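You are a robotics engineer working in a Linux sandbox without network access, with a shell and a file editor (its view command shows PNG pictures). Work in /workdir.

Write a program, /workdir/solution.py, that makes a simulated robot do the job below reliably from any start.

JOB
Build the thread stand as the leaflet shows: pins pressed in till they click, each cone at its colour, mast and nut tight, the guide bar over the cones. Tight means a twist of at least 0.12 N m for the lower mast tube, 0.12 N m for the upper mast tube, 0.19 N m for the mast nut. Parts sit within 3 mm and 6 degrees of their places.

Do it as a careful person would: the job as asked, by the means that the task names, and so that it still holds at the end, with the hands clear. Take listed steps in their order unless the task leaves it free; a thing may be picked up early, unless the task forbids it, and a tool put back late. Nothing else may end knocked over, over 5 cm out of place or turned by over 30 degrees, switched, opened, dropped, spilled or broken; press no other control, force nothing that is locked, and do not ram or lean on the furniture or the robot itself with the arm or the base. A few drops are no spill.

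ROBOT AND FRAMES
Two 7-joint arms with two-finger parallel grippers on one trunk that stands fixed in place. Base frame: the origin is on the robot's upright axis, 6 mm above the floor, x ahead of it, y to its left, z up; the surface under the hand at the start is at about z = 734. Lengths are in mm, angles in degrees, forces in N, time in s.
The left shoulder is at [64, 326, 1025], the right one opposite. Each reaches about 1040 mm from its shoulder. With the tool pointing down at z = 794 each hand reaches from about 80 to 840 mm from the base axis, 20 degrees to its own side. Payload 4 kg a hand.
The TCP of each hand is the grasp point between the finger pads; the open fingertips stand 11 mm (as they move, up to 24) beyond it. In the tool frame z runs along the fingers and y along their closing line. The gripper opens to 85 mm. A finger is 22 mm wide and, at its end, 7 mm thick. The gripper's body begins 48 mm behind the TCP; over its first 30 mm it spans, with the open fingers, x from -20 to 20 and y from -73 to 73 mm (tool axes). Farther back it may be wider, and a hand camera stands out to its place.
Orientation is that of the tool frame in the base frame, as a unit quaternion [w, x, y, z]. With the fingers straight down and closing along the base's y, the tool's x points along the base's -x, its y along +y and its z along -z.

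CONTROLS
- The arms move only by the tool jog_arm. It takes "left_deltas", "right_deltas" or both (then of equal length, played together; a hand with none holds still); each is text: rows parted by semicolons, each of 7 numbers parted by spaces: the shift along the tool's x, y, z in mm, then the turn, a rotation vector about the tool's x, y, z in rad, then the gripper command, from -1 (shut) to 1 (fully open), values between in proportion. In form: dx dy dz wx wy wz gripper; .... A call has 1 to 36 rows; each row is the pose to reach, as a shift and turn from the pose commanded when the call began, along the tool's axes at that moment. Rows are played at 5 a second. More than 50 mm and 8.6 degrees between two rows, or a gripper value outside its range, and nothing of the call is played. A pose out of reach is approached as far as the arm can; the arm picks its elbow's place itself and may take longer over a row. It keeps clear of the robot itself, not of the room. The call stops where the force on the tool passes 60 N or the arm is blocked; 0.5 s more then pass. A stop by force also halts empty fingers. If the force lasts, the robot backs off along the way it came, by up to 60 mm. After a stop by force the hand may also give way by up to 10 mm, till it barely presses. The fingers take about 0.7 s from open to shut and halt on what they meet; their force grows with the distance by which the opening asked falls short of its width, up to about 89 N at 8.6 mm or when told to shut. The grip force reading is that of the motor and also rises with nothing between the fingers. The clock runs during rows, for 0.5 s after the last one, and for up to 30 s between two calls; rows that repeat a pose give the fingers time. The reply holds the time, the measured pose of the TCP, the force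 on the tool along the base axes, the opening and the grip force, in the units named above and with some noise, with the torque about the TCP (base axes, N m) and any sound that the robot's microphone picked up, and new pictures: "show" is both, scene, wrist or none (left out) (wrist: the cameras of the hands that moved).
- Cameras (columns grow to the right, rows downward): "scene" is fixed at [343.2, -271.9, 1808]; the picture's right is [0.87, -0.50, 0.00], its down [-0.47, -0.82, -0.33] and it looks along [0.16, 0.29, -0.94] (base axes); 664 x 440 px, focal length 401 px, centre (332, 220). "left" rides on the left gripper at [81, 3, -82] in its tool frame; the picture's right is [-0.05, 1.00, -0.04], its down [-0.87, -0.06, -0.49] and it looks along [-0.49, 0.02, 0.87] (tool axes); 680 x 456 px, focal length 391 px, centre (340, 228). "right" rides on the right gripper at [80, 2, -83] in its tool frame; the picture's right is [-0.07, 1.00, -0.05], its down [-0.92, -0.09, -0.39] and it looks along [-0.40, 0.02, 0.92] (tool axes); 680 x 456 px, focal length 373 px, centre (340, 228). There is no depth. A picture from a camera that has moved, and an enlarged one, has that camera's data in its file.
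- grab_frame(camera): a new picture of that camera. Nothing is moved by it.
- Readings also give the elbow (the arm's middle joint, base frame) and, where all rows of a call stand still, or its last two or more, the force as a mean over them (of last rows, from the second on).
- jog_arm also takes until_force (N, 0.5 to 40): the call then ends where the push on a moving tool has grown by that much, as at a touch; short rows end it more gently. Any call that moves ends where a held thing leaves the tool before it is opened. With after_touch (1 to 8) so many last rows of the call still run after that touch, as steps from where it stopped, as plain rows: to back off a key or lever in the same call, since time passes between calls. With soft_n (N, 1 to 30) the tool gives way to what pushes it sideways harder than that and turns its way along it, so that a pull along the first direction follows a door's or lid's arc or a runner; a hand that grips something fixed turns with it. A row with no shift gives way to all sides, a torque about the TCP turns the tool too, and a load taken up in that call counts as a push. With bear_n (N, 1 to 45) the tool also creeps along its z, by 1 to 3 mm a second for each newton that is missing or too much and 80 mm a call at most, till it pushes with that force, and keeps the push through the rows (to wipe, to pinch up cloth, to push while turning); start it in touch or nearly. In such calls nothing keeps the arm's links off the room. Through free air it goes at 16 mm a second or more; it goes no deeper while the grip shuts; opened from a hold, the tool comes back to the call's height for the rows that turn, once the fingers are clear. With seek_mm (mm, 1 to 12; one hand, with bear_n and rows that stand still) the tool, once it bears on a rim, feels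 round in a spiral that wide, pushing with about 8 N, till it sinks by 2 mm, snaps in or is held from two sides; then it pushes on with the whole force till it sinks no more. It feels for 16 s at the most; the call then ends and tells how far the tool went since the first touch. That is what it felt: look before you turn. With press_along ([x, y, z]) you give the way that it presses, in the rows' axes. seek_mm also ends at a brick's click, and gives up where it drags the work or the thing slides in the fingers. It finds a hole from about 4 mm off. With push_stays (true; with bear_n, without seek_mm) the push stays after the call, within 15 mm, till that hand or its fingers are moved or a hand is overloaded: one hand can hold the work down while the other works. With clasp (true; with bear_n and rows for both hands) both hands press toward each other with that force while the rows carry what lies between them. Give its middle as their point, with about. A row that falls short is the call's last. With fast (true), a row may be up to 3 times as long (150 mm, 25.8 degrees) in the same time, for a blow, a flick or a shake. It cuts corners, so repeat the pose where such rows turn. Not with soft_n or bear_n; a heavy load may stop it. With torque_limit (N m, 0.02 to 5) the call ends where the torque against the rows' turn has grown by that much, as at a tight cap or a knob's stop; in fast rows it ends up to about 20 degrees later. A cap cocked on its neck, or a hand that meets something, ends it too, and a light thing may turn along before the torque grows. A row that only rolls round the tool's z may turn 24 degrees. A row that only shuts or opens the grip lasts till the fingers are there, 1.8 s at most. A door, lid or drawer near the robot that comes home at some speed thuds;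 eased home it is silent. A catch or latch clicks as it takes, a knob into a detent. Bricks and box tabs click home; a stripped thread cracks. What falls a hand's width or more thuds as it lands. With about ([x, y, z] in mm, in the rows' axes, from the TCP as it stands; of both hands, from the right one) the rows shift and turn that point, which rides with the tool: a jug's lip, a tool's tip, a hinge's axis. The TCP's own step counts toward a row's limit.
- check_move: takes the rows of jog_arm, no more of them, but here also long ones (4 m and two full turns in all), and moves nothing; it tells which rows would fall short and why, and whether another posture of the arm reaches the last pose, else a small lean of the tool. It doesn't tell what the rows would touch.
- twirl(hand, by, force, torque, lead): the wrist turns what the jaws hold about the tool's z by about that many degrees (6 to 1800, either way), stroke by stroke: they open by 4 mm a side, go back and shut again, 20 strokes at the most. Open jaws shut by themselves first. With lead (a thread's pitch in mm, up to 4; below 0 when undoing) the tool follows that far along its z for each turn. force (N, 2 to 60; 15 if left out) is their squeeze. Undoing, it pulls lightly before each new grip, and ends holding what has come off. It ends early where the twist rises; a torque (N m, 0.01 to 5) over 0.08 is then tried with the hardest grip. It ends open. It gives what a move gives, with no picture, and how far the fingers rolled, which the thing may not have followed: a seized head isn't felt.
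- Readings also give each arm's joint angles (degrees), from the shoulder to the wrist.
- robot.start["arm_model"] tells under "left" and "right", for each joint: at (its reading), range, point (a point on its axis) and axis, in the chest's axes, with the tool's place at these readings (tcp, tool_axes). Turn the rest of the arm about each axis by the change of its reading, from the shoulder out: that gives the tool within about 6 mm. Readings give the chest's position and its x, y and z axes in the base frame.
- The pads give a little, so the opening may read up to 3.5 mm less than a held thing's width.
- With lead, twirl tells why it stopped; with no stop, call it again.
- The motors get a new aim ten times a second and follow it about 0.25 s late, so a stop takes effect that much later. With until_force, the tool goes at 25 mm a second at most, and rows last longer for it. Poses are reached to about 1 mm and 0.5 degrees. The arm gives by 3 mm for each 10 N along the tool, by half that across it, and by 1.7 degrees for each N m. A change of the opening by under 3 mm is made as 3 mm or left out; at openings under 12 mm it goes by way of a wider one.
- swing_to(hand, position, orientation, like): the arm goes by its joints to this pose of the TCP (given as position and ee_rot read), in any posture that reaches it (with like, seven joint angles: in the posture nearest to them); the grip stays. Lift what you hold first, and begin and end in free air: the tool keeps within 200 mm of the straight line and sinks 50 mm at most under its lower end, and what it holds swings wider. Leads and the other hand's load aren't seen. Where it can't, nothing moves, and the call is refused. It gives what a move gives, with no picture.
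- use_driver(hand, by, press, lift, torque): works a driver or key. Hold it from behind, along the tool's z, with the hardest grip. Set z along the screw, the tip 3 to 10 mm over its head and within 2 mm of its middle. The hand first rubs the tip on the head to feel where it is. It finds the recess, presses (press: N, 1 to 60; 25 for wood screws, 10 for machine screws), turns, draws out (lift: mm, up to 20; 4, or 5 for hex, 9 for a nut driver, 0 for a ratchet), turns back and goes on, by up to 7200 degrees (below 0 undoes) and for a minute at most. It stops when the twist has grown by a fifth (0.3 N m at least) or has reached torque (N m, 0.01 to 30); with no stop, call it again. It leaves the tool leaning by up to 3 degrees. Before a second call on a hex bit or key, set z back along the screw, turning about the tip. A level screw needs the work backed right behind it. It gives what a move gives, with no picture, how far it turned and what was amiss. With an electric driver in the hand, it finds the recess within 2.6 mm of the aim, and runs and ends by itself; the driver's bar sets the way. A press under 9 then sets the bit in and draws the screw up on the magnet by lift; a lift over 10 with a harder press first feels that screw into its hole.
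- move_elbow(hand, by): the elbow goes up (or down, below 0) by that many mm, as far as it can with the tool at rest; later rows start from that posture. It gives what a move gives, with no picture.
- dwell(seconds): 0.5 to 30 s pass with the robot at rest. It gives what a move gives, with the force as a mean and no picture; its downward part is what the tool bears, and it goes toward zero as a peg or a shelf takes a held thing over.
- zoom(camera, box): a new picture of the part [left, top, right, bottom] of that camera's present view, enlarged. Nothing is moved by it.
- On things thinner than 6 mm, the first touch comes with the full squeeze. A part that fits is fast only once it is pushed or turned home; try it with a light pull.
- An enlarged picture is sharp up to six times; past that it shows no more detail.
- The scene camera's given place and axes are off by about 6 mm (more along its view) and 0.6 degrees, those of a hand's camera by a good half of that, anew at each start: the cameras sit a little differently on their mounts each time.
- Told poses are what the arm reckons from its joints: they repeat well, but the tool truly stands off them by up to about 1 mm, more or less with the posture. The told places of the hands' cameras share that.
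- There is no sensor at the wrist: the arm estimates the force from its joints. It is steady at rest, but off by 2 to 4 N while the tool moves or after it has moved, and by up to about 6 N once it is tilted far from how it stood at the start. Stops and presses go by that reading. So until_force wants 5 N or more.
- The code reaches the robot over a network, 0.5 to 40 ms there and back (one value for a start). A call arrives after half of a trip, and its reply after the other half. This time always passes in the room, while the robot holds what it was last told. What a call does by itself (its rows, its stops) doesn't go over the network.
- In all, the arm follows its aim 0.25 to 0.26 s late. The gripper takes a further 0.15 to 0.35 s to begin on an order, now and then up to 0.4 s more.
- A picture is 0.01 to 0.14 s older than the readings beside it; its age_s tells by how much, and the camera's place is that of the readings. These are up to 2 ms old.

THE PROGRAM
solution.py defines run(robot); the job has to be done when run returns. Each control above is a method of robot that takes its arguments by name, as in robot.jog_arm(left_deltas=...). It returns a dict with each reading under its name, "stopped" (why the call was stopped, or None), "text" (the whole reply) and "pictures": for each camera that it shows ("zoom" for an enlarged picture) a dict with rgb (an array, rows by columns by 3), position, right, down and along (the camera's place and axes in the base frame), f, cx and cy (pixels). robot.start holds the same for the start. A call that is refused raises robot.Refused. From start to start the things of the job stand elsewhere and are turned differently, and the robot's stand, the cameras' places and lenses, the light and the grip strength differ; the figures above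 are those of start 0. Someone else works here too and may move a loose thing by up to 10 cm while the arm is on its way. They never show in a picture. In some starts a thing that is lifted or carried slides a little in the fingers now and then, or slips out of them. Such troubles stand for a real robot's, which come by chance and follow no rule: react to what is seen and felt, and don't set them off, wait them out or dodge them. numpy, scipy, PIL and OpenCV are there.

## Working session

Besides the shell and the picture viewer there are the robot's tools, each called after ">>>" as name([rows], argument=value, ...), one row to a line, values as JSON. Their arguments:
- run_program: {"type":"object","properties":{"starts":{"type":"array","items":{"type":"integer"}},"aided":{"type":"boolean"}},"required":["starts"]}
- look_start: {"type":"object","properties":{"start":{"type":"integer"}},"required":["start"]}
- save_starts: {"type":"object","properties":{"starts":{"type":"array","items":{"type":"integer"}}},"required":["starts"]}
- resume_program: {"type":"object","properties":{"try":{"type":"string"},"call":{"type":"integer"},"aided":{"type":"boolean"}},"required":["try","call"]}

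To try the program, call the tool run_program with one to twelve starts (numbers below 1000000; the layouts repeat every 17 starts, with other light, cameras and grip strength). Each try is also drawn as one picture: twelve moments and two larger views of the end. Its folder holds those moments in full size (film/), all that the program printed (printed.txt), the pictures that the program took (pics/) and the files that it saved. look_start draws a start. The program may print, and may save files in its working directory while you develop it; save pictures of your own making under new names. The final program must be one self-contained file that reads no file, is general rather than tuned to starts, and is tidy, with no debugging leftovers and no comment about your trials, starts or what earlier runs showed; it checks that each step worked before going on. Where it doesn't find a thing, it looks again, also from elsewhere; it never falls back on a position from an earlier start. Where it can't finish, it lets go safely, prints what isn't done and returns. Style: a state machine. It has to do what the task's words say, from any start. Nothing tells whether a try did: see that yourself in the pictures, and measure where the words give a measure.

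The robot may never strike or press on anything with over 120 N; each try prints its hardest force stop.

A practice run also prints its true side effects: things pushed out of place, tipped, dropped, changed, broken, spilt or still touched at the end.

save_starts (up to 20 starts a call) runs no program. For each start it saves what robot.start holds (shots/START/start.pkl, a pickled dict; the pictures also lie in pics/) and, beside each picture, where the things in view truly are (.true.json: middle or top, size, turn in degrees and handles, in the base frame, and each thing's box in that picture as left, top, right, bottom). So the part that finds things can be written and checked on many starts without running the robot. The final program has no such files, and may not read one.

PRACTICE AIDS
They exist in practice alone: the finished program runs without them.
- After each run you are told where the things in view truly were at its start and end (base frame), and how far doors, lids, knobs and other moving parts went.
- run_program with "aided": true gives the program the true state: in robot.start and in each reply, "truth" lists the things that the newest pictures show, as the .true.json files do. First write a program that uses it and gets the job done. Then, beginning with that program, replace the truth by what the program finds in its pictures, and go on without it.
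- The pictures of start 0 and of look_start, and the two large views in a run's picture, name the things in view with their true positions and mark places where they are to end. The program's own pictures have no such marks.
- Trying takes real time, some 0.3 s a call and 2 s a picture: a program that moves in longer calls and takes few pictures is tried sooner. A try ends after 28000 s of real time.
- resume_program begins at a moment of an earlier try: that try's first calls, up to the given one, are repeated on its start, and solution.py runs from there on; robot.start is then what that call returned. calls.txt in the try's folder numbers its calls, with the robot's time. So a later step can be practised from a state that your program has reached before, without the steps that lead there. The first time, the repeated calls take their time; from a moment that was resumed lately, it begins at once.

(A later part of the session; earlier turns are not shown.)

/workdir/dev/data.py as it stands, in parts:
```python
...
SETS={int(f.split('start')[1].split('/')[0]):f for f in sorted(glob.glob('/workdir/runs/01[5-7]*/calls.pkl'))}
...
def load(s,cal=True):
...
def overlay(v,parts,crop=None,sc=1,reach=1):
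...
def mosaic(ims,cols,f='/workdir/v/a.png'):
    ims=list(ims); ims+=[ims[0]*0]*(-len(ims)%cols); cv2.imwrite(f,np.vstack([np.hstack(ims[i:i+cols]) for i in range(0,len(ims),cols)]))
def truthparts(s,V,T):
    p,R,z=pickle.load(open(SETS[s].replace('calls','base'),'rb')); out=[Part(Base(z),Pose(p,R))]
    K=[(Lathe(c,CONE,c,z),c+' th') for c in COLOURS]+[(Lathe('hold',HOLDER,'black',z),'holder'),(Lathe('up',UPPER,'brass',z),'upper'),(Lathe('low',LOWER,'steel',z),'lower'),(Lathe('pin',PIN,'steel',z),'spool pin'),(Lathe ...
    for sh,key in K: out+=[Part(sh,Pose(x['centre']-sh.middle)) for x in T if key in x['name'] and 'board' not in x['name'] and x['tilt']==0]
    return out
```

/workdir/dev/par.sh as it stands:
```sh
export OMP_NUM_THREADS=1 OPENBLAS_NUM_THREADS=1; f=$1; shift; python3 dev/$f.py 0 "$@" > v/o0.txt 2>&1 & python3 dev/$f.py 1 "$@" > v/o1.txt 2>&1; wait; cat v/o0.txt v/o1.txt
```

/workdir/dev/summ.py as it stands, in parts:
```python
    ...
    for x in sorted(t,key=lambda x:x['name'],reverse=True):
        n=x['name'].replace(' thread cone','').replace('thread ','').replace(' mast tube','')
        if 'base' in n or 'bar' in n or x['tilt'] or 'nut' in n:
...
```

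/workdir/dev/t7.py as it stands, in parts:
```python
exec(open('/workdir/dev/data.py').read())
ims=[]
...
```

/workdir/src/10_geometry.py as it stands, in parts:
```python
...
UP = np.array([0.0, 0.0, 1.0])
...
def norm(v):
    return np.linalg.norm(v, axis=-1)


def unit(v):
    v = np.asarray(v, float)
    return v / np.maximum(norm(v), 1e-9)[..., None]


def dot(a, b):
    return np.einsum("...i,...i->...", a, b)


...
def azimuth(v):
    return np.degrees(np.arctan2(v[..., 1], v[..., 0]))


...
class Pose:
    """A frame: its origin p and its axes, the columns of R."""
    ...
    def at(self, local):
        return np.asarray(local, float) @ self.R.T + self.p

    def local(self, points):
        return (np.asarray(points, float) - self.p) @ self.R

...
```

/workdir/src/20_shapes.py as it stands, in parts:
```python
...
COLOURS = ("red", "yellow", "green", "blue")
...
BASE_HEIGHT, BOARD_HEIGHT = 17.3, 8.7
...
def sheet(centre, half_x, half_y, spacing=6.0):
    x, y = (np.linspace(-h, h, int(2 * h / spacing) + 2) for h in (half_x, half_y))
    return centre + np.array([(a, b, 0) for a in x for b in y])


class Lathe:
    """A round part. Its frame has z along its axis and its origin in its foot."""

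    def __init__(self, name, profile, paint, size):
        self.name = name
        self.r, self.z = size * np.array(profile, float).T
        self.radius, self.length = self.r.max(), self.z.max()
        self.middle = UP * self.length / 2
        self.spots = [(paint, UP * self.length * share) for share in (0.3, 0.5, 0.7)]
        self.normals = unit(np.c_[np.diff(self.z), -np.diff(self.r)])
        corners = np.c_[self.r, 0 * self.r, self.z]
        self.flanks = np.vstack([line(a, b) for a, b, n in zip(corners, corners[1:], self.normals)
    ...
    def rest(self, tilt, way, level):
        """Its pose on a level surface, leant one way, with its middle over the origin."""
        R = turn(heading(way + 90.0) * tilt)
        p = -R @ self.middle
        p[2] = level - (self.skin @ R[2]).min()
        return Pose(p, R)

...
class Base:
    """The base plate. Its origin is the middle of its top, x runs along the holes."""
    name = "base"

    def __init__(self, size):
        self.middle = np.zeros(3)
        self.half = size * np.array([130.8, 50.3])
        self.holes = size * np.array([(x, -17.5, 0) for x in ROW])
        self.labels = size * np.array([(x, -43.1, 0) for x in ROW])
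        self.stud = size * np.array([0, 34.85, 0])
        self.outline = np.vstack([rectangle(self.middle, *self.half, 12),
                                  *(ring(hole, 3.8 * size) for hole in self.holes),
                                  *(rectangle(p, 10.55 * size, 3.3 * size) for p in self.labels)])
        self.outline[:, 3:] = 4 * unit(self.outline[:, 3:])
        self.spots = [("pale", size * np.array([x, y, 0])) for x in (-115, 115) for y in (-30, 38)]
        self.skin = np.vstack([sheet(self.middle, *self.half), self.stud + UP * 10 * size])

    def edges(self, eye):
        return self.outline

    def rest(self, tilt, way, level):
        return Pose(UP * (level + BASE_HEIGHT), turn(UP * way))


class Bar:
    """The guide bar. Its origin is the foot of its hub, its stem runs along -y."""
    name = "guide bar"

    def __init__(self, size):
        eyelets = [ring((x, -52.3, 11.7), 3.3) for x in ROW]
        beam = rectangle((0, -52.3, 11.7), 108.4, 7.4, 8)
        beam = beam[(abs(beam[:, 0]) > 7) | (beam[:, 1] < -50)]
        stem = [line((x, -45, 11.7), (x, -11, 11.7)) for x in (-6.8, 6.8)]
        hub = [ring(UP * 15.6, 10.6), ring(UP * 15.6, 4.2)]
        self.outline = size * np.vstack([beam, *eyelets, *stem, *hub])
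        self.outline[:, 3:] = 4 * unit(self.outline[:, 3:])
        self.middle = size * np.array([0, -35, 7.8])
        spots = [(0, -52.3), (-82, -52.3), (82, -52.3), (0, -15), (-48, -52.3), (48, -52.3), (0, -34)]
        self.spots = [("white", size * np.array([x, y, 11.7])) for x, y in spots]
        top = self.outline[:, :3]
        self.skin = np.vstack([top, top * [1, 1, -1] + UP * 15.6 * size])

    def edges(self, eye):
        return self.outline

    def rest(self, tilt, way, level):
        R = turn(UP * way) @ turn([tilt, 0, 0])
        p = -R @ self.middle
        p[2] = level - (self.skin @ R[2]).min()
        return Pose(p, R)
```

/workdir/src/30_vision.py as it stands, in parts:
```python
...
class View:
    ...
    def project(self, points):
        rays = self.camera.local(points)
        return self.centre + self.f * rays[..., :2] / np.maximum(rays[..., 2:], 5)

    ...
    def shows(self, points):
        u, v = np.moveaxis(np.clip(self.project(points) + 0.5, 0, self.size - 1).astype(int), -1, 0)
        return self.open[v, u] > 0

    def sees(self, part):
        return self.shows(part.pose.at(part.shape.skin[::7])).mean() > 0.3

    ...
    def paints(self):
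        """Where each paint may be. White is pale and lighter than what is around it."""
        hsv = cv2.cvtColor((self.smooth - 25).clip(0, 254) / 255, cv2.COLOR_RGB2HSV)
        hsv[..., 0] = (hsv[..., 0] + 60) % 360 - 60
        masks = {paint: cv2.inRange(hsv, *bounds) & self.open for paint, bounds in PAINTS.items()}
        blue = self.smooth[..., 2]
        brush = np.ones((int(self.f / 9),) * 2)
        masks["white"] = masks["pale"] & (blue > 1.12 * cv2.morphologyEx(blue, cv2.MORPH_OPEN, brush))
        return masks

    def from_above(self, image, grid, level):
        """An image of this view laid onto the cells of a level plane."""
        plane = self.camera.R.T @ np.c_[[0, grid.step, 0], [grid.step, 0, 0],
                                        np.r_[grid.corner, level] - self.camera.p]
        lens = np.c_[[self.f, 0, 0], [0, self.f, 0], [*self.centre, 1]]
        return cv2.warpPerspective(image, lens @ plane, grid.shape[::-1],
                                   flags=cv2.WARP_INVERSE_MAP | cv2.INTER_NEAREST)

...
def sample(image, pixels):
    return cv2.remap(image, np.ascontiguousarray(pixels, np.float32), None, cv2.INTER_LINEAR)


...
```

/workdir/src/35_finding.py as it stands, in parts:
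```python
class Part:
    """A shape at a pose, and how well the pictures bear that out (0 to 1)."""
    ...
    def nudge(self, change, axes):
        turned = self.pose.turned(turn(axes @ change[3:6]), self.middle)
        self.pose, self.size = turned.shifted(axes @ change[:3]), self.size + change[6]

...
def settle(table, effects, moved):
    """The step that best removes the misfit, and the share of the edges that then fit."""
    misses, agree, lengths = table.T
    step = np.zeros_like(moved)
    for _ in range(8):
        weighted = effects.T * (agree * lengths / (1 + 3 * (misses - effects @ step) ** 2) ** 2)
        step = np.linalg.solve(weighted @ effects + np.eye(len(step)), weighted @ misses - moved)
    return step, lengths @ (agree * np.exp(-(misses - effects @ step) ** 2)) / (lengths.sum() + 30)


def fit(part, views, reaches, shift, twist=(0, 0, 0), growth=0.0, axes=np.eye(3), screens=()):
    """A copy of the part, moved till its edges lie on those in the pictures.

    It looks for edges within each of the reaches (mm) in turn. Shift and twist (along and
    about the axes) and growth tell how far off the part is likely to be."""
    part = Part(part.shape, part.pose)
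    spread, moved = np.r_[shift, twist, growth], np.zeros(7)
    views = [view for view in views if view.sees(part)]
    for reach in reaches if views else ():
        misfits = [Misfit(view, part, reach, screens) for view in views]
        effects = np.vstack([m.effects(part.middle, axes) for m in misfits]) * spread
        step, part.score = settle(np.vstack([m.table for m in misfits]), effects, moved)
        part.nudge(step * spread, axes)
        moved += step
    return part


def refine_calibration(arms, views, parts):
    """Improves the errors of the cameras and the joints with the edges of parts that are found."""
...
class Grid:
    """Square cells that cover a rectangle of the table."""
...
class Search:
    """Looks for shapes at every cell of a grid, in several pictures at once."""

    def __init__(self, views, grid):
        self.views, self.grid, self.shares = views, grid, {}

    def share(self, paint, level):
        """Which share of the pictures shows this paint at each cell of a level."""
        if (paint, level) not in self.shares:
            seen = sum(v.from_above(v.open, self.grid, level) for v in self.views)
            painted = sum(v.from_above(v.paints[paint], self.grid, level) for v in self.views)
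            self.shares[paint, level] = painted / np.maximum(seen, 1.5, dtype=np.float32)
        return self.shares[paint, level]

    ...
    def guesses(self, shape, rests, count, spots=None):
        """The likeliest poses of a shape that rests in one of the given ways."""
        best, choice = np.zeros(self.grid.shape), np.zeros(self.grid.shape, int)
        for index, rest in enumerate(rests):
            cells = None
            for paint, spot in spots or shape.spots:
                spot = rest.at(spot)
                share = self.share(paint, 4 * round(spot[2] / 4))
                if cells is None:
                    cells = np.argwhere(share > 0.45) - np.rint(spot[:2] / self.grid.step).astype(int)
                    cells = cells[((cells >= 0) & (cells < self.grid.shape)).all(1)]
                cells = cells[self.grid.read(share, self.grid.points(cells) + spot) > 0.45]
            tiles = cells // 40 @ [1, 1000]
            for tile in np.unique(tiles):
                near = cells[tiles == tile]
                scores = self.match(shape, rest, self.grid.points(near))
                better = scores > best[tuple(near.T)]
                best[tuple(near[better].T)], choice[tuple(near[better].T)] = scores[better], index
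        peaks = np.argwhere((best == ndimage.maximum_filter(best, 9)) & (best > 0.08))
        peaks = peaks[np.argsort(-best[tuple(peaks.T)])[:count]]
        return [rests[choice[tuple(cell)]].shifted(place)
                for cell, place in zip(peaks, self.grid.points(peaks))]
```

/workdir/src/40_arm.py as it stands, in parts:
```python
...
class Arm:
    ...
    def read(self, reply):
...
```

View /workdir/v/a.png

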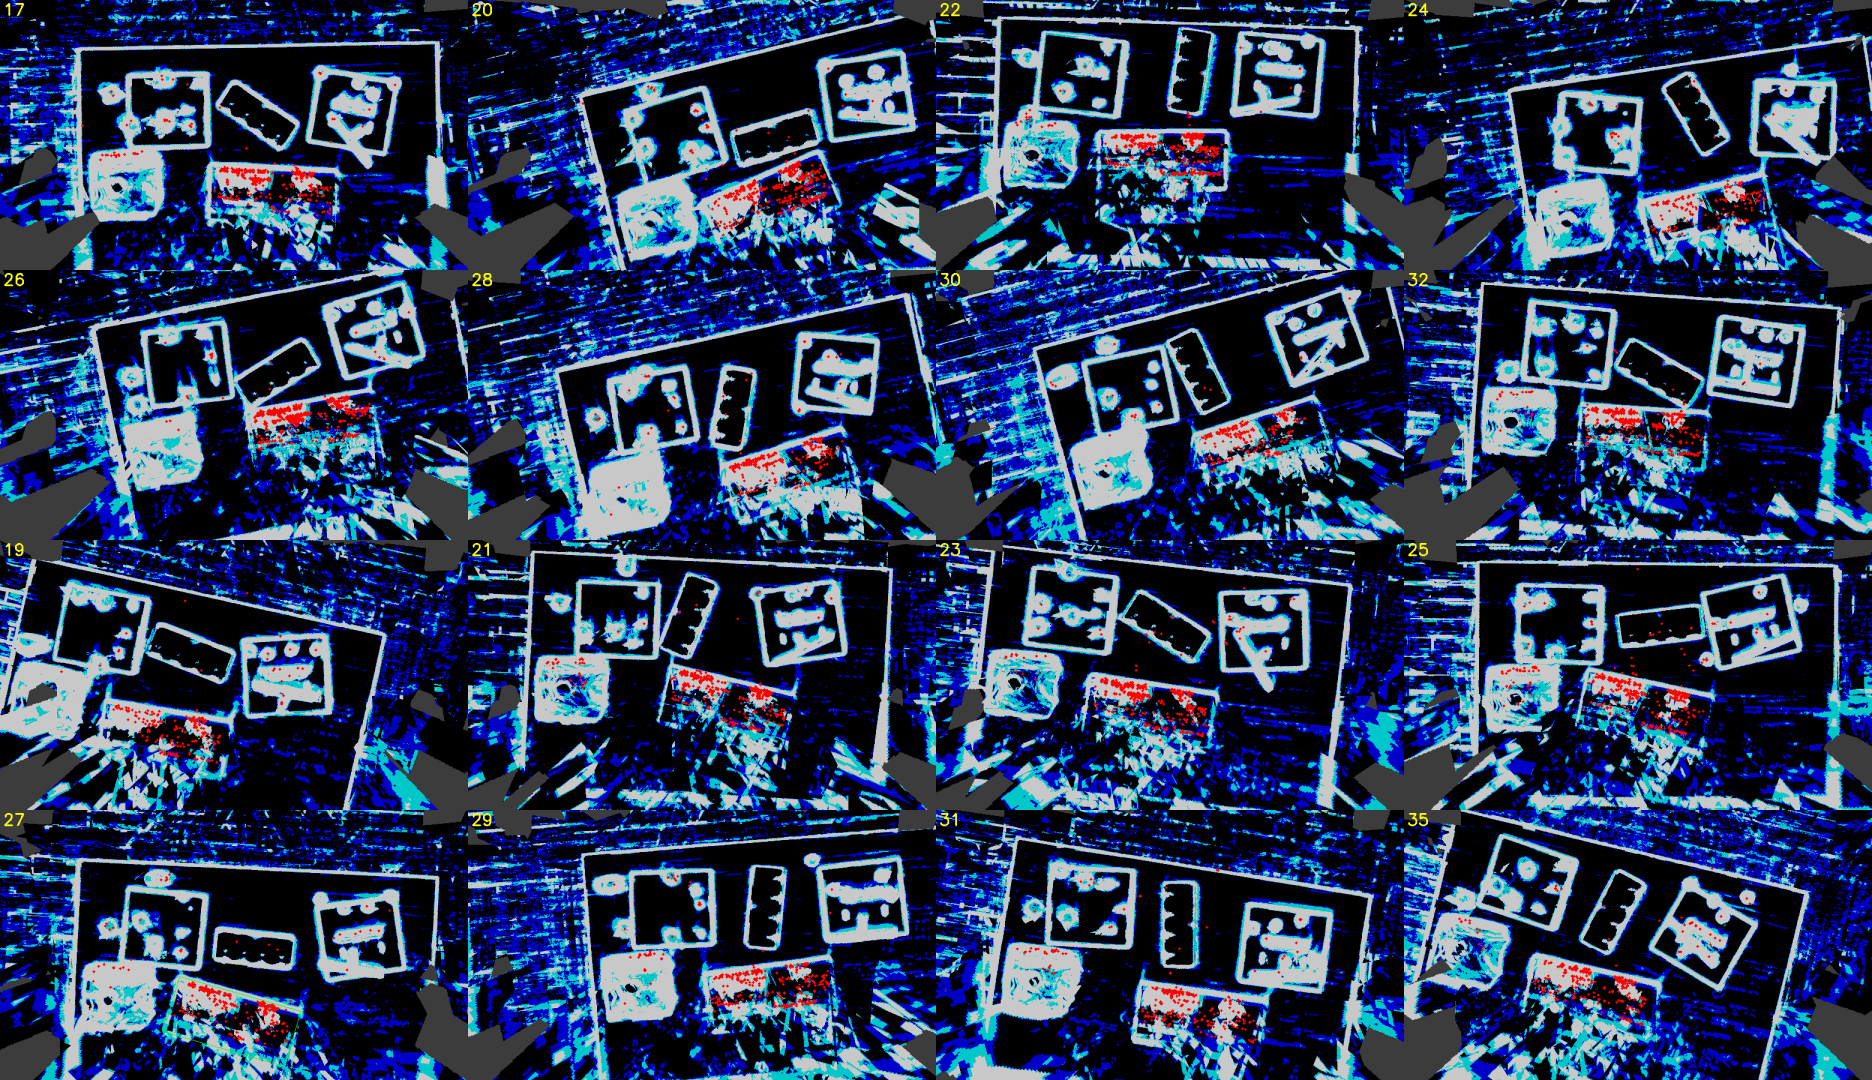

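```bash
cd /workdir && python3 - <<'E'
p='src/30_vision.py'; s=open(p).read()
a=s.index('        """Where each paint may be.'); b=s.index('    def from_above')
s=s[:a]+'''        """Where each paint may be. Rough is near an edge, white is lighter than its ground."""
        hsv = cv2.cvtColor((self.smooth - 25).clip(0, 254) / 255, cv2.COLOR_RGB2HSV)
        hsv[..., 0] = (hsv[..., 0] + 60) % 360 - 60
        masks = {paint: cv2.inRange(hsv, *bounds) & self.open for paint, bounds in PAINTS.items()}
        light = np.log(cv2.GaussianBlur(self.smooth, (0, 0), 1))
        contrast = cv2.morphologyEx(light, cv2.MORPH_GRADIENT, np.ones((7, 7))).max(2)
        relief = cv2.morphologyEx(light[..., 2], cv2.MORPH_TOPHAT, np.ones((41, 41)))
        masks["rough"] = self.open & (contrast > 0.15)
        masks["steel"] &= contrast > 0.1
        masks["white"] = masks["pale"] & (relief > 0.11)
        return masks

'''+s[b:]
open(p,'w').write(s)
E
cat > src/50_bench.py <<'E'

# ------------------------------------------------------------------- bench

WORK_AREA = Grid((250, -850), (930, 750))
SURE, LIKELY = 0.5, 0.27


class Bench:
    """What is known of the table and of the things on it."""

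    def __init__(self, base, colours):
        self.size = size = base.size
        self.base = Part(Base(size), base.pose)
        self.cones = [Lathe(f"{colour} cone", CONE, colour, size) for colour in colours]
        self.upper = Lathe("upper mast tube", UPPER, "brass", size)
        self.lower = Lathe("lower mast tube", LOWER, "steel", size)
        self.holder = Lathe("cone holder", HOLDER, "black", size)
        self.bar = Bar(size)
        self.pin = Lathe("pin", PIN, "steel", size)
        self.nut = Lathe("mast nut", NUT, "black", size)
        self.kit = [*self.cones, self.upper, self.lower, *[self.holder] * 4, self.bar,
                    *[self.pin] * 4, self.nut]
        self.loose, self.mounted, self.mistaken = [], [], []

    @property
    def table(self):
        return self.base.pose.p[2] - BASE_HEIGHT * self.size

    def missing(self, shape):
        return self.kit.count(shape) - sum(part.shape is shape for part in self.loose + self.mounted)

    def rests(self, shape, upright):
        """The poses in which a shape may stand, or else lean or lie."""
        table, board, higher = self.table + np.array([0, 1.1, 2.3]) * BOARD_HEIGHT
        if shape is self.bar:
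            levels = [board + 1] if upright else [table, higher]
            return [shape.rest(2, way, level) for way in range(0, 360, 3) for level in levels]
        if upright:
            return [shape.rest(0, 0, level) for level in (table, board)]
        ways = range(0, 360, min(20, int(500 / shape.length)))
        rests = [shape.rest(shape.lying_tilt, way, level)
                 for way in ways for level in (table, board, higher)]
        if shape.length < 2 * shape.radius:
            rests += [shape.rest(20, way, table) for way in ways]
            rests += [shape.rest(180, 0, level) for level in (table, board, higher)]
        return rests + [shape.rest(0, 0, higher)]

    def find(self, views, grid):
        """Looks for the parts that are missing."""
        search = Search(views, grid)
        candidates = {shape: [] for shape in self.kit}
        for upright, needed in ((True, SURE), (False, LIKELY)):
            for shape, found in candidates.items():
                if not self.missing(shape):
                    continue
                t=time.time()
                guesses = search.guesses(shape, self.rests(shape, upright), self.missing(shape) + 4)
                t1=time.time()
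                slack = 2 if upright else 6
                known = self.loose + self.mounted
                found += [fit(Part(shape, pose), views, (slack, 3, 2, 1.5, 1, 1), [slack] * 3,
                              [slack] * 3, screens=known) for pose in guesses]
                DBG.append((shape,upright,t1-t,time.time()-t1,sorted(found, key=lambda part: -part.score)))
                for part in sorted(found, key=lambda part: -part.score):
                    taken = self.loose + self.mounted + [p for p in self.mistaken if p.shape is shape]
                    if self.missing(shape) and part.score > needed and not any(map(part.overlaps, taken)):
                        self.loose.append(part)


def find_base(views, grid, size, levels):
    """The base plate, or None. Its labels may have any order of colours."""
    search, shape = Search(views, grid), Base(size)
    rests = [shape.rest(0, way, level) for level in levels for way in range(0, 360, 2)]
    for label, colour in itertools.product(shape.labels[[0, 3]], ("red", "blue", "green")):
        for pose in search.guesses(shape, rests, 2, [(colour, label)] + shape.spots):
            base = fit(Part(shape, pose), views, (8, 5, 3, 2, 1, 1), (6, 6, 6), (0, 0, 2), 0.03)
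            if base.score > 0.58:
                return base
    return None


def read_labels(views, base):
    """The colours of the base's labels, in the order of its holes."""
    labels = base.pose.at(base.shape.labels * base.size)
    votes = {colour: sum(sample(view.paints[colour], view.project(labels)[None])[0] for view in views)
             for colour in COLOURS}
    DBG.append(votes)
    return max(itertools.permutations(COLOURS),
               key=lambda order: sum(int(votes[colour][k]) for k, colour in enumerate(order)))


def find_leaflet(points, table):
    """Points all over the leaflet, a card folded like a tent, from the features printed on it."""
    points = points[(abs(points - [800, 0, table + 190]) < [500, 800, 160]).all(1)]
    a, b, c = points[np.random.default_rng(0).integers(len(points), size=(3, 200))]
    near = abs(dot(points - a[:, None], unit(np.cross(b - a, c - a))[:, None]) ) < 4
    points = points[near[np.argmax(near.sum(1) * (norm(np.cross(b - a, c - a)) > 1))]]
    normal = np.linalg.svd(points - points.mean(0), full_matrices=False)[2][2]
    along = unit(np.cross(UP, normal))
    face = Pose(points.mean(0), np.c_[along, np.cross(normal, along), normal])
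    low, high = np.sort(face.local(points), 0)[[2, -3]]
    front = face.at(sheet((low + high) / 2, *((high - low)[:2] / 2 + 45), 12))
    ridge, back = front[np.argmax(front[:, 2])], np.cross(UP, along)
    return np.vstack([front, front - 2 * np.outer((front - ridge) @ back, back)])
E
cat > dev/t8.py <<'E'
exec(open('/workdir/dev/data.py').read())
sel=[int(a) for a in sys.argv[2:]] or [s for s in sorted(SETS) if s not in(2,18)]
for s in sel[int(sys.argv[1])::2]:
    A,V,T,pts=load(s); DBG=[]; t=time.time()
    b=find_base(V,WORK_AREA,1.0,range(716,770,8)); col=read_labels(V,b); B=Bench(b,col); L=find_leaflet(pts,B.table)
    o=f'{s} base {b.score:.2f} {time.time()-t:.0f}s {[DBG[0][c].tolist() for c in col]} leaf w {norm(L[0]-L[len(L)//2-1]):.0f} top {L[:,2].max()-B.table:.0f}\n'; DBG=[]
    B.find(V,WORK_AREA)
    for sh,up,t1,t2,F in DBG:
        key={'pin':'spool pin','mast nut':'nut'}.get(sh.name,sh.name.replace(' cone',' thread cone')); tr=[x for x in T if key in x['name']]
        o+=f" |{sh.name.replace('cone h','h').replace('mast n','n')[:4]}{'' if up else '*'}"+(f' {t1:.0f}+{t2:.0f}s' if t1+t2>5 else '')
        for q in F:
            ok=min([norm(q.middle-x['centre']) for x in tr]+[99])<(16 if sh is B.bar else 6)
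            if q in B.loose or q.score>.27: o+=' %s%d%s%s'%('' if ok else 'x',q.score*100,'' if q.pose.tilt<4 else '@%d'%q.pose.tilt,'!' if (q in B.loose)!=ok else '')
    print(o,'missing',16-len(B.loose),'%.0fs'%(time.time()-t),flush=True)
E
timeout 570 sh dev/par.sh t8 30 22 26 35
```

```text
(no output)
```

```bash
cd /workdir && cat v/o0.txt v/o1.txt; ps aux --sort=-%cpu | head -5; free -m; pkill -f dev/t8.py
```

```text
30 base 0.84 6s [[16, 0, 0, 0], [0, 19, 0, 0], [0, 0, 18, 0], [0, 0, 0, 16]] leaf w 551 top 296
 |red  48! |yell 53 |gree 50 |blue |uppe 62 |lowe 56 |hold 68 67 65 35@4! |guid 68@4 x41@4 x27 x27 |pin 51 49 48 48 x41 x32 |nut 73 x34 |red * 6+0s 51 48! |blue* 51@93 |hold* 64+0s 74! 68 67 65 58@17 57@7! 44@8! x41@116 35@4! |pin* 171+0s 51 49 48 48 x42@89 x41@88 x41@88 x41 x34@90 x33@90 x33@90 x32 x29@95 missing 0 267s
22 base 0.76 16s [[9, 0, 0, 0], [0, 13, 0, 0], [0, 0, 16, 0], [0, 0, 0, 17]] leaf w 583 top 296
 |red  57 |yell 51 |gree |blue 58 |uppe 59 |lowe 53 x29 x28 |hold 61 58 57 57 |guid 9+0s 60@4 |pin 50 49 47 44 x38 x34 x31 x27 |nut x70! x33 |gree* x28@96! |pin* 158+1s 50 49 47 44 x40@89 x40@89 x40@89 x40@90 x40@90 x40@90 x39@90 x38 x34 x31 x27 missing 0 196s
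35 base 0.79 4s [[16, 0, 0, 0], [0, 17, 0, 0], [0, 0, 18, 0], [0, 0, 0, 12]] leaf w 583 top 298
 |red  53 |yell 51 |gree 49 |blue 56 |uppe 64 |lowe 57 |hold 56 55 51 30! |guid 67 x27 |pin 46 44 44 43! x29 |nut 66 x43 x28 |gree* 49 39! |hold* 87+0s 64! 64@4! 60@7! 56 55 51 51@27 x37@118 30! |pin* 171+0s 46 x46@90! 44 44 43! x39@90 x35@89 x34@94 x30@91 x29@91 x29@93 x29@92 x29 missing 0 283s
USER       PID %CPU %MEM    VSZ   RSS TTY      STAT START   TIME COMMAND
root        55  3.3  0.0      0     0 ?        S    20:28   6:37 [kswapd0]
root         1  0.3  0.3  64884 12972 ?        S<Ll 20:28   0:36 /process_api --firecracker-init --addr 0.0.0.0:2024 --max-ws-buffer-size 32768 --block-local-connections --log-vsock-port 5002 --control-vsock-port 5001 --listen-vsock-port 2024 --tcp-readiness-only --auth-required
root      3308  0.2  0.0      0     0 ?        I    23:13   0:05 [kdamond.0]
               total        used        free      shared  buff/cache   available
Mem:            3983         347        3578          13         277        3635
Swap:              0           0           0
```

```bash
cd /workdir && python3 - <<'E'
p='src/35_finding.py'; s=open(p).read()
s=s.replace('''    def __init__(self, views, grid):
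        self.views, self.grid, self.shares = views, grid, {}''','''    def __init__(self, views, grid, allowed=None):
        self.views, self.grid, self.allowed, self.shares = views, grid, allowed, {}''')
s=s.replace('''            tiles = cells // 40''','''            if self.allowed:
                cells = cells[self.allowed(self.grid.points(cells))]
            tiles = cells // 40''')
s=s.replace('''    return step, lengths @ (agree * np.exp(-(misses - effects @ step) ** 2)) / (lengths.sum() + 30)''','''    return step, agree * np.exp(-(misses - effects @ step) ** 2)''')
s=s.replace('''        step, part.score = settle(np.vstack([m.table for m in misfits]), effects, moved)
''','''        table = np.vstack([m.table for m in misfits])
        step, support = settle(table, effects, moved)
        across = (unit(np.vstack([m.pull for m in misfits])) @ part.pose.R[:, 2 if isinstance(part.shape,Lathe) else 0]) ** 2
        l=table[:,2]
        part.score = support@l/(l.sum()+30)
        part.s2 = support@(l*across)/((l*across).sum()+5)
''')
open(p,'w').write(s)
p='src/50_bench.py'; s=open(p).read()
s=s.replace('''    def missing(self''','''    def map_table(self, views):
        """Notes how far the table reaches, and where it is bare."""
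        search = Search(views, WORK_AREA)
        cells = WORK_AREA.points(np.argwhere(np.ones(WORK_AREA.shape)))
        under_base = (abs(self.base.pose.local(cells)[:, :2]) < self.base.shape.half + 12).all(1)
        under_base = under_base.reshape(WORK_AREA.shape)
        plain = (search.share("plain", self.table + 3) > 0.5) | under_base
        patches, _ = ndimage.label(ndimage.binary_opening(plain, iterations=4))
        self.bare = patches == np.median(patches[under_base])
        outline = cv2.convexHull(cv2.findNonZero(self.bare.astype(np.uint8)))
        self.top = cv2.fillConvexPoly(np.zeros(WORK_AREA.shape, np.uint8), outline, 1) > 0

    def vacant(self, points):
        """Whether points are over the table and clear of the parts that are known."""
        vacant = WORK_AREA.read(self.top, points)
        for part in self.loose + self.mounted:
            vacant &= norm((points - part.middle)[:, :2]) > 10
        return vacant

    def missing(self''').replace("search = Search(views, grid)\n        cand","search = Search(views, grid, self.vacant)\n        cand")
open(p,'w').write(s)
p='src/30_vision.py'; s=open(p).read()
s=s.replace('masks["rough"] = self.open & (contrast > 0.15)','masks["plain"] = self.open & (contrast < 0.15)').replace("Rough is near an edge","Plain is clear of edges")
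open(p,'w').write(s)
p='dev/t8.py'; s=open(p).read()
s=s.replace("    B.find(","    B.map_table(V); cv2.imwrite(f'/workdir/v/top{s}.png',B.top*80+B.bare*150); B.find(").replace("' %s%d%s%s'%('' if ok else 'x',q.score*100,","' %s%d/%d%s%s'%('' if ok else 'x',q.score*100,q.s2*100,")
s+='''    for q in B.loose:
        if q.pose.tilt>60: vs=[v for v in V if v.sees(q)][-8:]; mosaic([overlay(v,[q],(q.middle,75),300) for v in vs],4,f'/workdir/v/ly{s}.png'); print(q.middle,[x for x in T if 'thread cone' in x['name'] and x['tilt']>0],B.table)
'''
open(p,'w').write(s)
E
sed -i 's/python3 dev/timeout 560 python3 dev/g' dev/par.sh; sh dev/par.sh t8 30 22 26 35
```

```text
[ WARN:0@7.257] global loadsave.cpp:1063 imwrite_ Unsupported depth image for selected encoder is fallbacked to CV_8U.
30 base 0.84 7s [[16, 0, 0, 0], [0, 19, 0, 0], [0, 0, 18, 0], [0, 0, 0, 16]] leaf w 551 top 296
 |red  48/41! |yell |gree |blue |uppe 62/48 |lowe 56/43 |hold 68/62 67/64 65/56 35/34@4! |guid 68/70@4 x41/21@4 x27/2 x27/5 |pin 51/39 49/41 48/33 48/39 |nut 73/81 |red * 51/47 48/41! |yell* 233+0s |gree* |blue* |hold* 17+0s 68/62 67/64 65/56 58/54@17 x41/37@116 35/34@4! x35/48@112 |pin* 101+0s 51/39 49/41 48/33 48/39 x46/1@90 x46/1@90 x46/1@90 x45/4@90 x36/2@90 x35/1@90 x34/5@90 missing 3 376s
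[ WARN:0@18.042] global loadsave.cpp:1063 imwrite_ Unsupported depth image for selected encoder is fallbacked to CV_8U.
22 base 0.76 17s [[9, 0, 0, 0], [0, 13, 0, 0], [0, 0, 16, 0], [0, 0, 0, 17]] leaf w 583 top 296
 |red  57/48 |yell 51/48 |gree |blue 58/51 |uppe 59/44 |lowe 53/44 |hold 61/53 58/47 57/49 57/51 |guid 9+0s 60/58@4 |pin 50/31 49/27 47/31 44/39 x38/20 x31/21 x27/20 |nut x70/72! x33/27 |gree* x28/29@96! |pin* 134+1s 50/31 49/27 47/31 44/39 x40/1@89 x40/1@89 x40/1@89 x40/1@90 x40/5@90 x40/2@90 x39/4@90 x38/20 x31/21 x27/20 missing 0 173s
[ 665.19 -521.68  755.16] [{'name': 'green thread cone', 'centre': [666.0, -519.0, 762.0], 'size': [52.0, 49.0, 86.0], 'yaw': -67.0, 'tilt': 78, 'foot_top_z': [722.0, 803.0]}] 731.7150390246702
35 base 0.79 4s [[16, 0, 0, 0], [0, 17, 0, 0], [0, 0, 18, 0], [0, 0, 0, 12]] leaf w 583 top 298
 |red  53/47 |yell 51/47 |gree 49/39 |blue 56/46 |uppe 64/53 |lowe 57/50 |hold 56/43 55/49 51/45 30/22! |guid 67/71 x27/7 |pin 46/34 44/42 44/36 43/38! |nut 66/66 |gree* 49/39 39/35! |hold* 30+0s 56/43 55/49 51/45 51/36@27 x45/40@116 x37/37@118 30/22! |pin* 127+0s 46/34 x46/1@90! 44/42 44/36 43/38! x41/2@89 x39/2@90 x30/4@90 x29/3@91 x29/4@93 x29/4@92 x29/2@92 missing 0 178s
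[815.08 -93.26 738.61] [] 729.6712557316516
```

View /workdir/v/ly22.png

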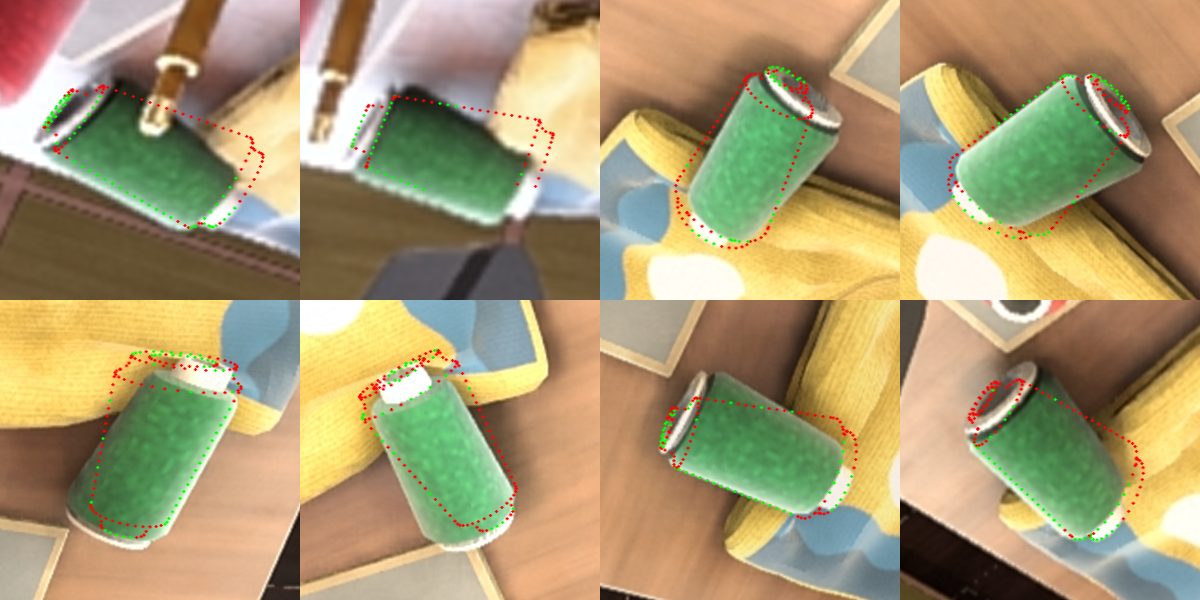

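```bash
cd /workdir && python3 - <<'E'
p='src/35_finding.py'; s=open(p).read()
a=s.index('        across = (unit('); b=s.index('        part.nudge(step * spread, axes)')
s=s[:a]+'''        across = (unit(np.vstack([m.pull for m in misfits])) @ part.pose.R @ part.shape.long_way) ** 2
        lengths = table[:, 2:] * np.c_[np.ones_like(across), across]
        part.score = np.sqrt(np.prod(support @ lengths / (lengths.sum(0) + [30, 5])))
'''+s[b:]
s=s.replace("and the share of the edges that then fit","and how well each edge then fits")
open(p,'w').write(s)
p='src/20_shapes.py'; s=open(p).read()
s=s.replace('''its origin in its foot."""
''','''its origin in its foot."""
    long_way = UP
''').replace('''    name = "base"
''','''    name, long_way = "base", (1, 0, 0)
''').replace('''    name = "guide bar"
''','''    name, long_way = "guide bar", (1, 0, 0)
''')
open(p,'w').write(s)
p='src/50_bench.py'; s=open(p).read()
a=s.index('        outline = cv2.convexHull'); b=s.index('    def missing')
s=s[:a]+'''
    def vacant(self, points):
        """Whether places are clear of the parts that are known."""
        known = np.array([part.middle for part in [self.base, *self.loose, *self.mounted]])
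        return (norm((points[:, None] - known[1:])[..., :2]) > 10).all(1)

'''+s[b:]
s=s.replace('"""Notes how far the table reaches, and where it is bare."""','"""Notes where the table is bare."""')
a=s.index('    def rests'); b=s.index('def find_base')
s=s[:a]+'''    def rests(self, shape, manner):
        """The poses in which a shape may stand, lean or lie."""
        levels = table, board, higher = self.table + np.array([0, 1.1, 2.2]) * BOARD_HEIGHT
        if shape is self.bar:
            level = {"stands": board + 1, "leans": table, "lies": higher}[manner]
            return [shape.rest(2, way, level) for way in range(0, 360, 3)]
        squat = shape.length < 2 * shape.radius
        if manner == "stands":
            return [shape.rest(0, 0, level) for level in levels]
        if manner == "leans":
            stances = [(20, table)] if shape.radius > 12 else []
        else:
            stances = [(shape.lying_tilt, level) for level in levels]
            stances += [(shape.lying_tilt + propped, table) for propped in (-16, 12)]
        ways = range(0, 360, 20 if squat else 8 if shape in self.cones else 5)
        return ([shape.rest(tilt, way, level) for tilt, level in stances for way in ways]
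                + [shape.rest(180, 0, level) for level in levels if squat])

    def find(self, views, grid):
        """Looks for the parts that are missing, first for those that stand."""
        search = Search(views, grid, self.vacant)
        candidates = []
        for manner, shape in itertools.product(("stands", "leans", "lies"), dict.fromkeys(self.kit)):
            if self.missing(shape):
                t=time.time()
                cap = [("pale", UP * 0.95 * shape.length)] * (manner == "lies" and shape in self.cones)
                slack = 2 if manner == "stands" else 6
                n=len(candidates)
                for pose in search.guesses(shape, self.rests(shape, manner),
                                           self.missing(shape) + 4, shape.spots + cap):
                    candidates.append(fit(Part(shape, pose), views, (slack, 3, 2, 1.5, 1, 1), [slack] * 3,
                                          [slack] * 3, screens=self.loose + self.mounted))
                DBG.append((shape,manner,time.time()-t,candidates[n:]))
                self.accept([part for part in candidates if part.shape is shape],
                            0.33 if shape is self.pin else SURE)
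        self.accept(candidates, LIKELY)

    def accept(self, candidates, score):
        for part in sorted(candidates, key=lambda part: -part.score):
            taken = self.loose + self.mounted + [p for p in self.mistaken if p.shape is part.shape]
            if self.missing(part.shape) and part.score > score and not any(map(part.overlaps, taken)):
                self.loose.append(part)


'''+s[b:]
s=s.replace("SURE, LIKELY = 0.5, 0.27","SURE, LIKELY = 0.42, 0.24")
open(p,'w').write(s)
E
cat > dev/t8.py <<'E'
exec(open('/workdir/dev/data.py').read())
sel=[int(a) for a in sys.argv[2:]] or [s for s in sorted(SETS) if s not in(2,18)]
for s in sel[int(sys.argv[1])::2]:
    A,V,T,pts=load(s); DBG=[]; t=time.time()
    b=find_base(V,WORK_AREA,1.0,range(716,770,8)); col=read_labels(V,b); B=Bench(b,col); L=find_leaflet(pts,B.table)
    o=f'{s} base {b.score:.2f} {time.time()-t:.0f}s {"" if col==COLOURS else col}'; DBG=[]
    refine_calibration(A,V,[B.base])
    B.map_table(V); B.find(V,WORK_AREA)
    for sh,m,t1,F in DBG:
        key={'pin':'spool pin','mast nut':'nut'}.get(sh.name,sh.name.replace(' cone',' thread cone')); tr=[x for x in T if key in x['name']]
        o+=f" |{sh.name.replace('cone h','h').replace('mast n','n')[:3]}{'' if m=='stands' else '-'+m}"+(f' {t1:.0f}s' if t1>8 else '')
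        for q in F:
            ok=min([norm(q.middle-x['centre']) for x in tr]+[99])<(16 if sh is B.bar else 6)
            if q in B.loose or q.score>.24: o+=' %s%d%s%s'%('' if ok else 'x',q.score*100,'' if q.pose.tilt<4 else '@%d'%q.pose.tilt,'!' if (q in B.loose)!=ok else '')
    refine_calibration(A,V,[B.base]+B.loose)
    print(o,'missing',16-len(B.loose),'%.0fs'%(time.time()-t),flush=True)
    pickle.dump(dict(base=(B.base.pose.p,B.base.pose.R,B.size),loose=[(q.shape.name,q.pose.p,q.pose.R) for q in B.loose],bare=B.bare,leaflet=L,cal=[(a.lens_error,a.joint_error) for a in A]),open(f'/workdir/dev/bench{s}.pkl','wb'))
E
sh dev/par.sh t8
```

```text
Traceback (most recent call last):
  File "/workdir/dev/t8.py", line 8, in <module>
    B.map_table(V); B.find(V,WORK_AREA)
                    ~~~~~~^^^^^^^^^^^^^
  File "/workdir/src/50_bench.py", line 72, in find
    cap = [("pale", UP * 0.95 * shape.length)] * (manner == "lies" and shape in self.cones)
                                ^^^^^^^^^^^^
AttributeError: 'Bar' object has no attribute 'length'
Traceback (most recent call last):
  File "/workdir/dev/t8.py", line 8, in <module>
    B.map_table(V); B.find(V,WORK_AREA)
                    ~~~~~~^^^^^^^^^^^^^
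  File "/workdir/src/50_bench.py", line 72, in find
    cap = [("pale", UP * 0.95 * shape.length)] * (manner == "lies" and shape in self.cones)
                                ^^^^^^^^^^^^
AttributeError: 'Bar' object has no attribute 'length'
```

```bash
cd /workdir && python3 - <<'E'
p='src/50_bench.py'; s=open(p).read()
s=s.replace('''[("pale", UP * 0.95 * shape.length)] * (manner''','''[("pale", UP * 81 * self.size)] * (manner''')
open(p,'w').write(s)
E
sh dev/par.sh t8
```

```text
17 base 0.82 4s  |red 47 |yel 49 x24 |gre 48 |blu 52 |upp 54 |low 52 x24 |hol 61 56 58 55 x24 x24 |gui 72 |pin 40 41 37 43 x25 |nut x74! x25 x28 missing 0 31s
20 base 0.75 13s  |red 47 x24 x25 |yel 51 |gre 45 |blu 51 |upp 48 |low 51 |hol 52 54 55 48 x26 |gui 64 x34@4 |pin 42 36 37 37 x28 |nut x71! x25 missing 0 39s
22 base 0.73 17s  |red 51 |yel 50 |gre |blu 52 |upp 53 |low 50 |hol 61 59 64 57 |gui 9s 67@4 |pin 39 37 39 47 x29 x25 x25 |nut x75! |gre-leans |gre-lies 45@77 missing 0 45s
24 base 0.86 4s  |red 56 x26 |yel 50 |gre 47 |blu 57 |upp 53 |low 50 |hol 57 58 57 58 x24 |gui 65 x30 |pin 42 37 32 35 |nut 81 x28 x32 x34 |pin-leans |pin-lies 296s missing 0 326s
19 base 0.79 5s  |red 44 |yel 54 |gre |blu 56 |upp 55 x27 x24 |low 51 |hol 64 58 63 63 x27 |gui 68 |pin 45 44 42 42 x31 |nut x68! x27 |gre-leans |gre-lies 46@93 missing 0 28s
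21 base 0.83 32s  |red 49 |yel 60 |gre 48 |blu 53 |upp 52 |low 46 |hol 59 50 55 54 x25 |gui 74@4 |pin 45 40 42 35 x34 |nut x74! x24 x25 x27 missing 0 54s
23 base 0.70 6s  |red 47 |yel 52 |gre 54 |blu 51 |upp 55 |low 51 |hol 59 59 60 57 |gui 72 x36 |pin 37 49 40 40 |nut 74 x24 x25 x37 missing 0 29s
25 base 0.85 12s  |red 51 |yel 53 x24 x29 x26 |gre 51 |blu 53 |upp 59 |low 54 |hol 71 65 61 59 |gui 73@4 |pin 40 41 42 46 x24 x25 |nut x80! x24 missing 0 36s
27 base 0.76 10s  |red 51 |yel 53 |gre 44 |blu 54 |upp 52 |low 54 |hol 58 54 50 50 x25@4 |gui 60@4 |pin 33 36 42 31 x24 |nut 72 x24 x24 |pin-leans |pin-lies 321s missing 0 357s
```

```bash
cd /workdir && python3 - <<'E'
p='src/50_bench.py'; s=open(p).read()
s=s.replace('''                self.accept([part for part in candidates if part.shape is shape],
                            0.33 if shape is self.pin else SURE)''','''                faint = shape in (self.pin, self.lower) and grid is WORK_AREA
                self.accept([part for part in candidates if part.shape is shape],
                            LIKELY if faint else SURE)''')
open(p,'w').write(s)
E
sh dev/par.sh t8 26 28 29 30 31 32 35
cat > dev/t9.py <<'E'
exec(open('/workdir/dev/data.py').read())
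for s in sorted(SETS)[1:]:
    if s==18: continue
    d=pickle.load(open(f'/workdir/dev/bench{s}.pkl','rb')); P=Pose(*d['base'][:2]); z=d['base'][2]; b=Base(z); S=np.array([[60,330],[60,-330]])
    st=P.at(b.stud); H=P.at(b.holes); bar=[Pose(p,R) for n,p,R in d['loose'] if n=='guide bar'][0]
    L=d['leaflet']; Lh=L[abs(L[:,2]-st[2]-180)<15]
    far=[max(norm(p[:2]-S[k]) for n,p,R in d['loose'] if (n in('pin','cone holder','guide bar'))==(k==0)) for k in(0,1)]
    print(s,'stud',st.round(),'yaw %4.0f'%azimuth(P.R[:,0]),'d',norm(st[:2]-S).round(),'holes',norm(H[:,None,:2]-S).max(0).round(),'leaf %.0f'%norm((Lh-st)[:,:2]).min(),'bar',bar.p[:2].round(),'d %.0f yaw %4.0f'%(norm(bar.p[:2]-S[0]),azimuth(bar.R[:,0])),'far',np.round(far))
E
python3 dev/t9.py
```

```text
26 base 0.65 9s  |red 46 |yel 49 |gre 47 |blu 48 |upp 45 |low 38 |hol 47 50 48 42 x24 |gui 11s 52 x26 |pin 34 38 33 32 x28 |nut x66! x25 missing 0 41s
29 base 0.84 6s  |red 55 |yel 57 |gre 53 |blu |upp 56 x27 x25 |low 50 |hol 68 62 62 43 |gui 66@4 |pin 43 46 32 34 |nut 80 x30 |blu-leans |blu-lies 55@94 missing 0 34s
31 base 0.78 15s  |red 51 |yel 55 |gre 56 |blu 53 |upp 62 |low 54 |hol 68 62 64 55 |gui 71@4 |pin 47 39 35 38 x27 |nut 76 x27 x27 x25 x28 missing 0 41s
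35 base 0.75 5s  |red 50 |yel 50 |gre 46 |blu 54 |upp 61 |low 54 x29 |hol 63 65 62 25! x25 |gui 78 |pin 47 47 47 45 |nut 75 x27 |hol-leans 21s 58@26 71@6! 73@4! missing 0 51s
28 base 0.75 5s  |red 50 |yel 46 x27 |gre 54 |blu 50 |upp 56 |low 55 |hol 58 60 47 |gui 73@4 x36 x25 |pin 45 36 38 36 x35 |nut x73! x24 x25 x24 x26 |hol-leans 25s 55@26 x25@174 56@4! x24@20 missing 0 57s
30 base 0.83 6s  |red 45 |yel 54 x24 x25 |gre 48 |blu |upp 54 |low 48 |hol 65 64 60 35@4! |gui 69@4 |pin 44 44 37 45 |nut 77 x28@4 |blu-leans |hol-leans 16s 58@16 46@8! x35@20 |blu-lies 49@93 missing 0 50s
32 base 0.81 4s  |red 45 |yel 51 x26 |gre 37! |blu 49 |upp 57 |low 44 |hol 56 62 59 54 |gui 74@4 x34 |pin 37 38 45 37 |nut x75! x27@4 |gre-leans 35@6! 37@6! 37@6 |gre-lies missing 0 32s
17 stud [613.  46. 750.] yaw   56 d [622. 669.] holes [688. 773.] leaf 307 bar [689. 371.] d 631 yaw   39 far [631. 629.]
19 stud [ 602. -183.  756.] yaw   69 d [746. 562.] holes [834. 663.] leaf 340 bar [808. 108.] d 780 yaw -101 far [780. 658.]
20 stud [681. 184. 767.] yaw  106 d [637. 806.] holes [734. 896.] leaf 242 bar [596. 520.] d 569 yaw   86 far [569. 762.]
21 stud [ 501. -126.  756.] yaw  158 d [634. 485.] holes [704. 587.] leaf 281 bar [577. 263.] d 522 yaw  114 far [522. 548.]
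22 stud [503.  53. 748.] yaw   -9 d [522. 586.] holes [632. 617.] leaf 297 bar [559. 253.] d 505 yaw  101 far [505. 593.]
23 stud [517. -45. 756.] yaw   58 d [591. 538.] holes [662. 650.] leaf 334 bar [630. 271.] d 573 yaw   31 far [573. 511.]
24 stud [653. 114. 760.] yaw -149 d [631. 741.] holes [658. 839.] leaf 342 bar [680. 483.] d 639 yaw   50 far [639. 754.]
25 stud [511.  19. 751.] yaw   97 d [548. 570.] holes [654. 668.] leaf 328 bar [568. 345.] d 508 yaw  113 far [615. 585.]
26 stud [573.  75. 756.] yaw  122 d [573. 654.] holes [681. 721.] leaf 246 bar [494. 442.] d 448 yaw   74 far [448. 655.]
27 stud [684.  20. 755.] yaw   84 d [697. 715.] holes [779. 811.] leaf 299 bar [732. 345.] d 672 yaw   83 far [672. 678.]
28 stud [720.  86. 749.] yaw  -10 d [704. 780.] holes [803. 821.] leaf 266 bar [638. 412.] d 583 yaw   75 far [657. 754.]
29 stud [579. 123. 759.] yaw  175 d [559. 689.] holes [639. 792.] leaf 307 bar [623. 477.] d 581 yaw   95 far [581. 671.]
30 stud [581.  74. 760.] yaw   26 d [580. 659.] holes [679. 744.] leaf 309 bar [589. 477.] d 549 yaw  -41 far [549. 711.]
31 stud [639.  15. 766.] yaw   -0 d [660. 674.] holes [771. 736.] leaf 321 bar [754. 326.] d 694 yaw   88 far [704. 604.]
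32 stud [571.  37. 758.] yaw   60 d [590. 629.] holes [651. 741.] leaf 257 bar [590. 311.] d 530 yaw   80 far [530. 568.]
35 stud [ 582. -165.  748.] yaw  152 d [719. 548.] holes [799. 650.] leaf 310 bar [734.  92.] d 715 yaw -134 far [715. 581.]
```

```bash
cd /workdir
python3 - <<'E'
import pickle,glob,numpy as np
np.set_printoptions(precision=1,suppress=True)
L=[]
for f in glob.glob('shots/*/start.pkl'):
    s=pickle.load(open(f,'rb'))
    for k in('left','right'):
        p=s['pictures'][k]; L.append([*(np.array(p['position'])-s[k+'_position'])*[-1,1,-1],np.degrees(np.arccos(-p['along'][2])),p['f'],*p['rgb'].shape[:2]])
print(np.min(L,0),np.max(L,0))
for r in('009','013'):
    L=pickle.load(open(glob.glob(f'runs/{r}*/log.pkl')[0],'rb'))
    print(type(L),type(L[0]),len(L[0]))
E
grep -h -i -m3 -E "twirl|heard" runs/009*/printed.txt | cut -c1-700; grep -h -i -E "twirl" runs/009*/calls.txt runs/013*/calls.txt | cut -c1-300 | head; grep -h -i -m2 -E "seek|felt" runs/012*/printed.txt | cut -c1-600
cat > dev/t10.py <<'E'
exec(open('/workdir/dev/data.py').read())
ims=[]
for s in(30,24,31):
    A,V,T,pts=load(s); d=pickle.load(open(f'/workdir/dev/bench{s}.pkl','rb'))
    c=[p for n,p,R in d['loose'] if n=='mast nut'][0]
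    vs=sorted([v for v in V if v.shows(c)],key=lambda v:v.camera.local(c)[2])[:5]
    ims+=[overlay(v,[],(c,35),300) for v in vs]
mosaic(ims,5)
E
python3 dev/t10.py
```

```text
[ 73.   -7.  -85.9  20.6 319.1 456.  680. ] [ 85.8   5.9 -76.7  30.7 404.3 456.  680. ]
<class 'list'> <class 'dict'> 16
<class 'list'> <class 'dict'> 16
     ['heard: snap']
     ['heard: snap']
twirl right t=178.0 rt=298 p=[508.4  38.  850.2] w=19.4 gf=0.1 F=[ 2.  -0.6  0.1] M=[ 0.1   0.43 -0.24] q=[  49.5   47.5   19.7   72.9  -15.9   62.5 -104.6] el=[267.0, -97.0, 1307.0] stop=the twist at the wrist rose to the torque asked for
96 178.0 s twirl
99 191.2 s twirl
102 204.1 s twirl
96 178.0 s twirl
187 367.2 s twirl
240 492.2 s twirl
242 514.5 s twirl
244 578.8 s twirl
247 603.2 s twirl
250 615.8 s twirl
seek left t=399.4 rt=239 p=[533.4  27.5 983.3] w=14.1 gf=71.4 F=[ 0.9 -0.6  0.8] M=[0.1  0.23 0.11] q=[  6.3  47.  -59.2  67.7  40.8  82.7 142.5] el=[363.0, 304.9, 1315.8] stop=stopped in row 3 (left hand): it sank and bears again, or is held from two sides; the commanded pose is now the measured one
```

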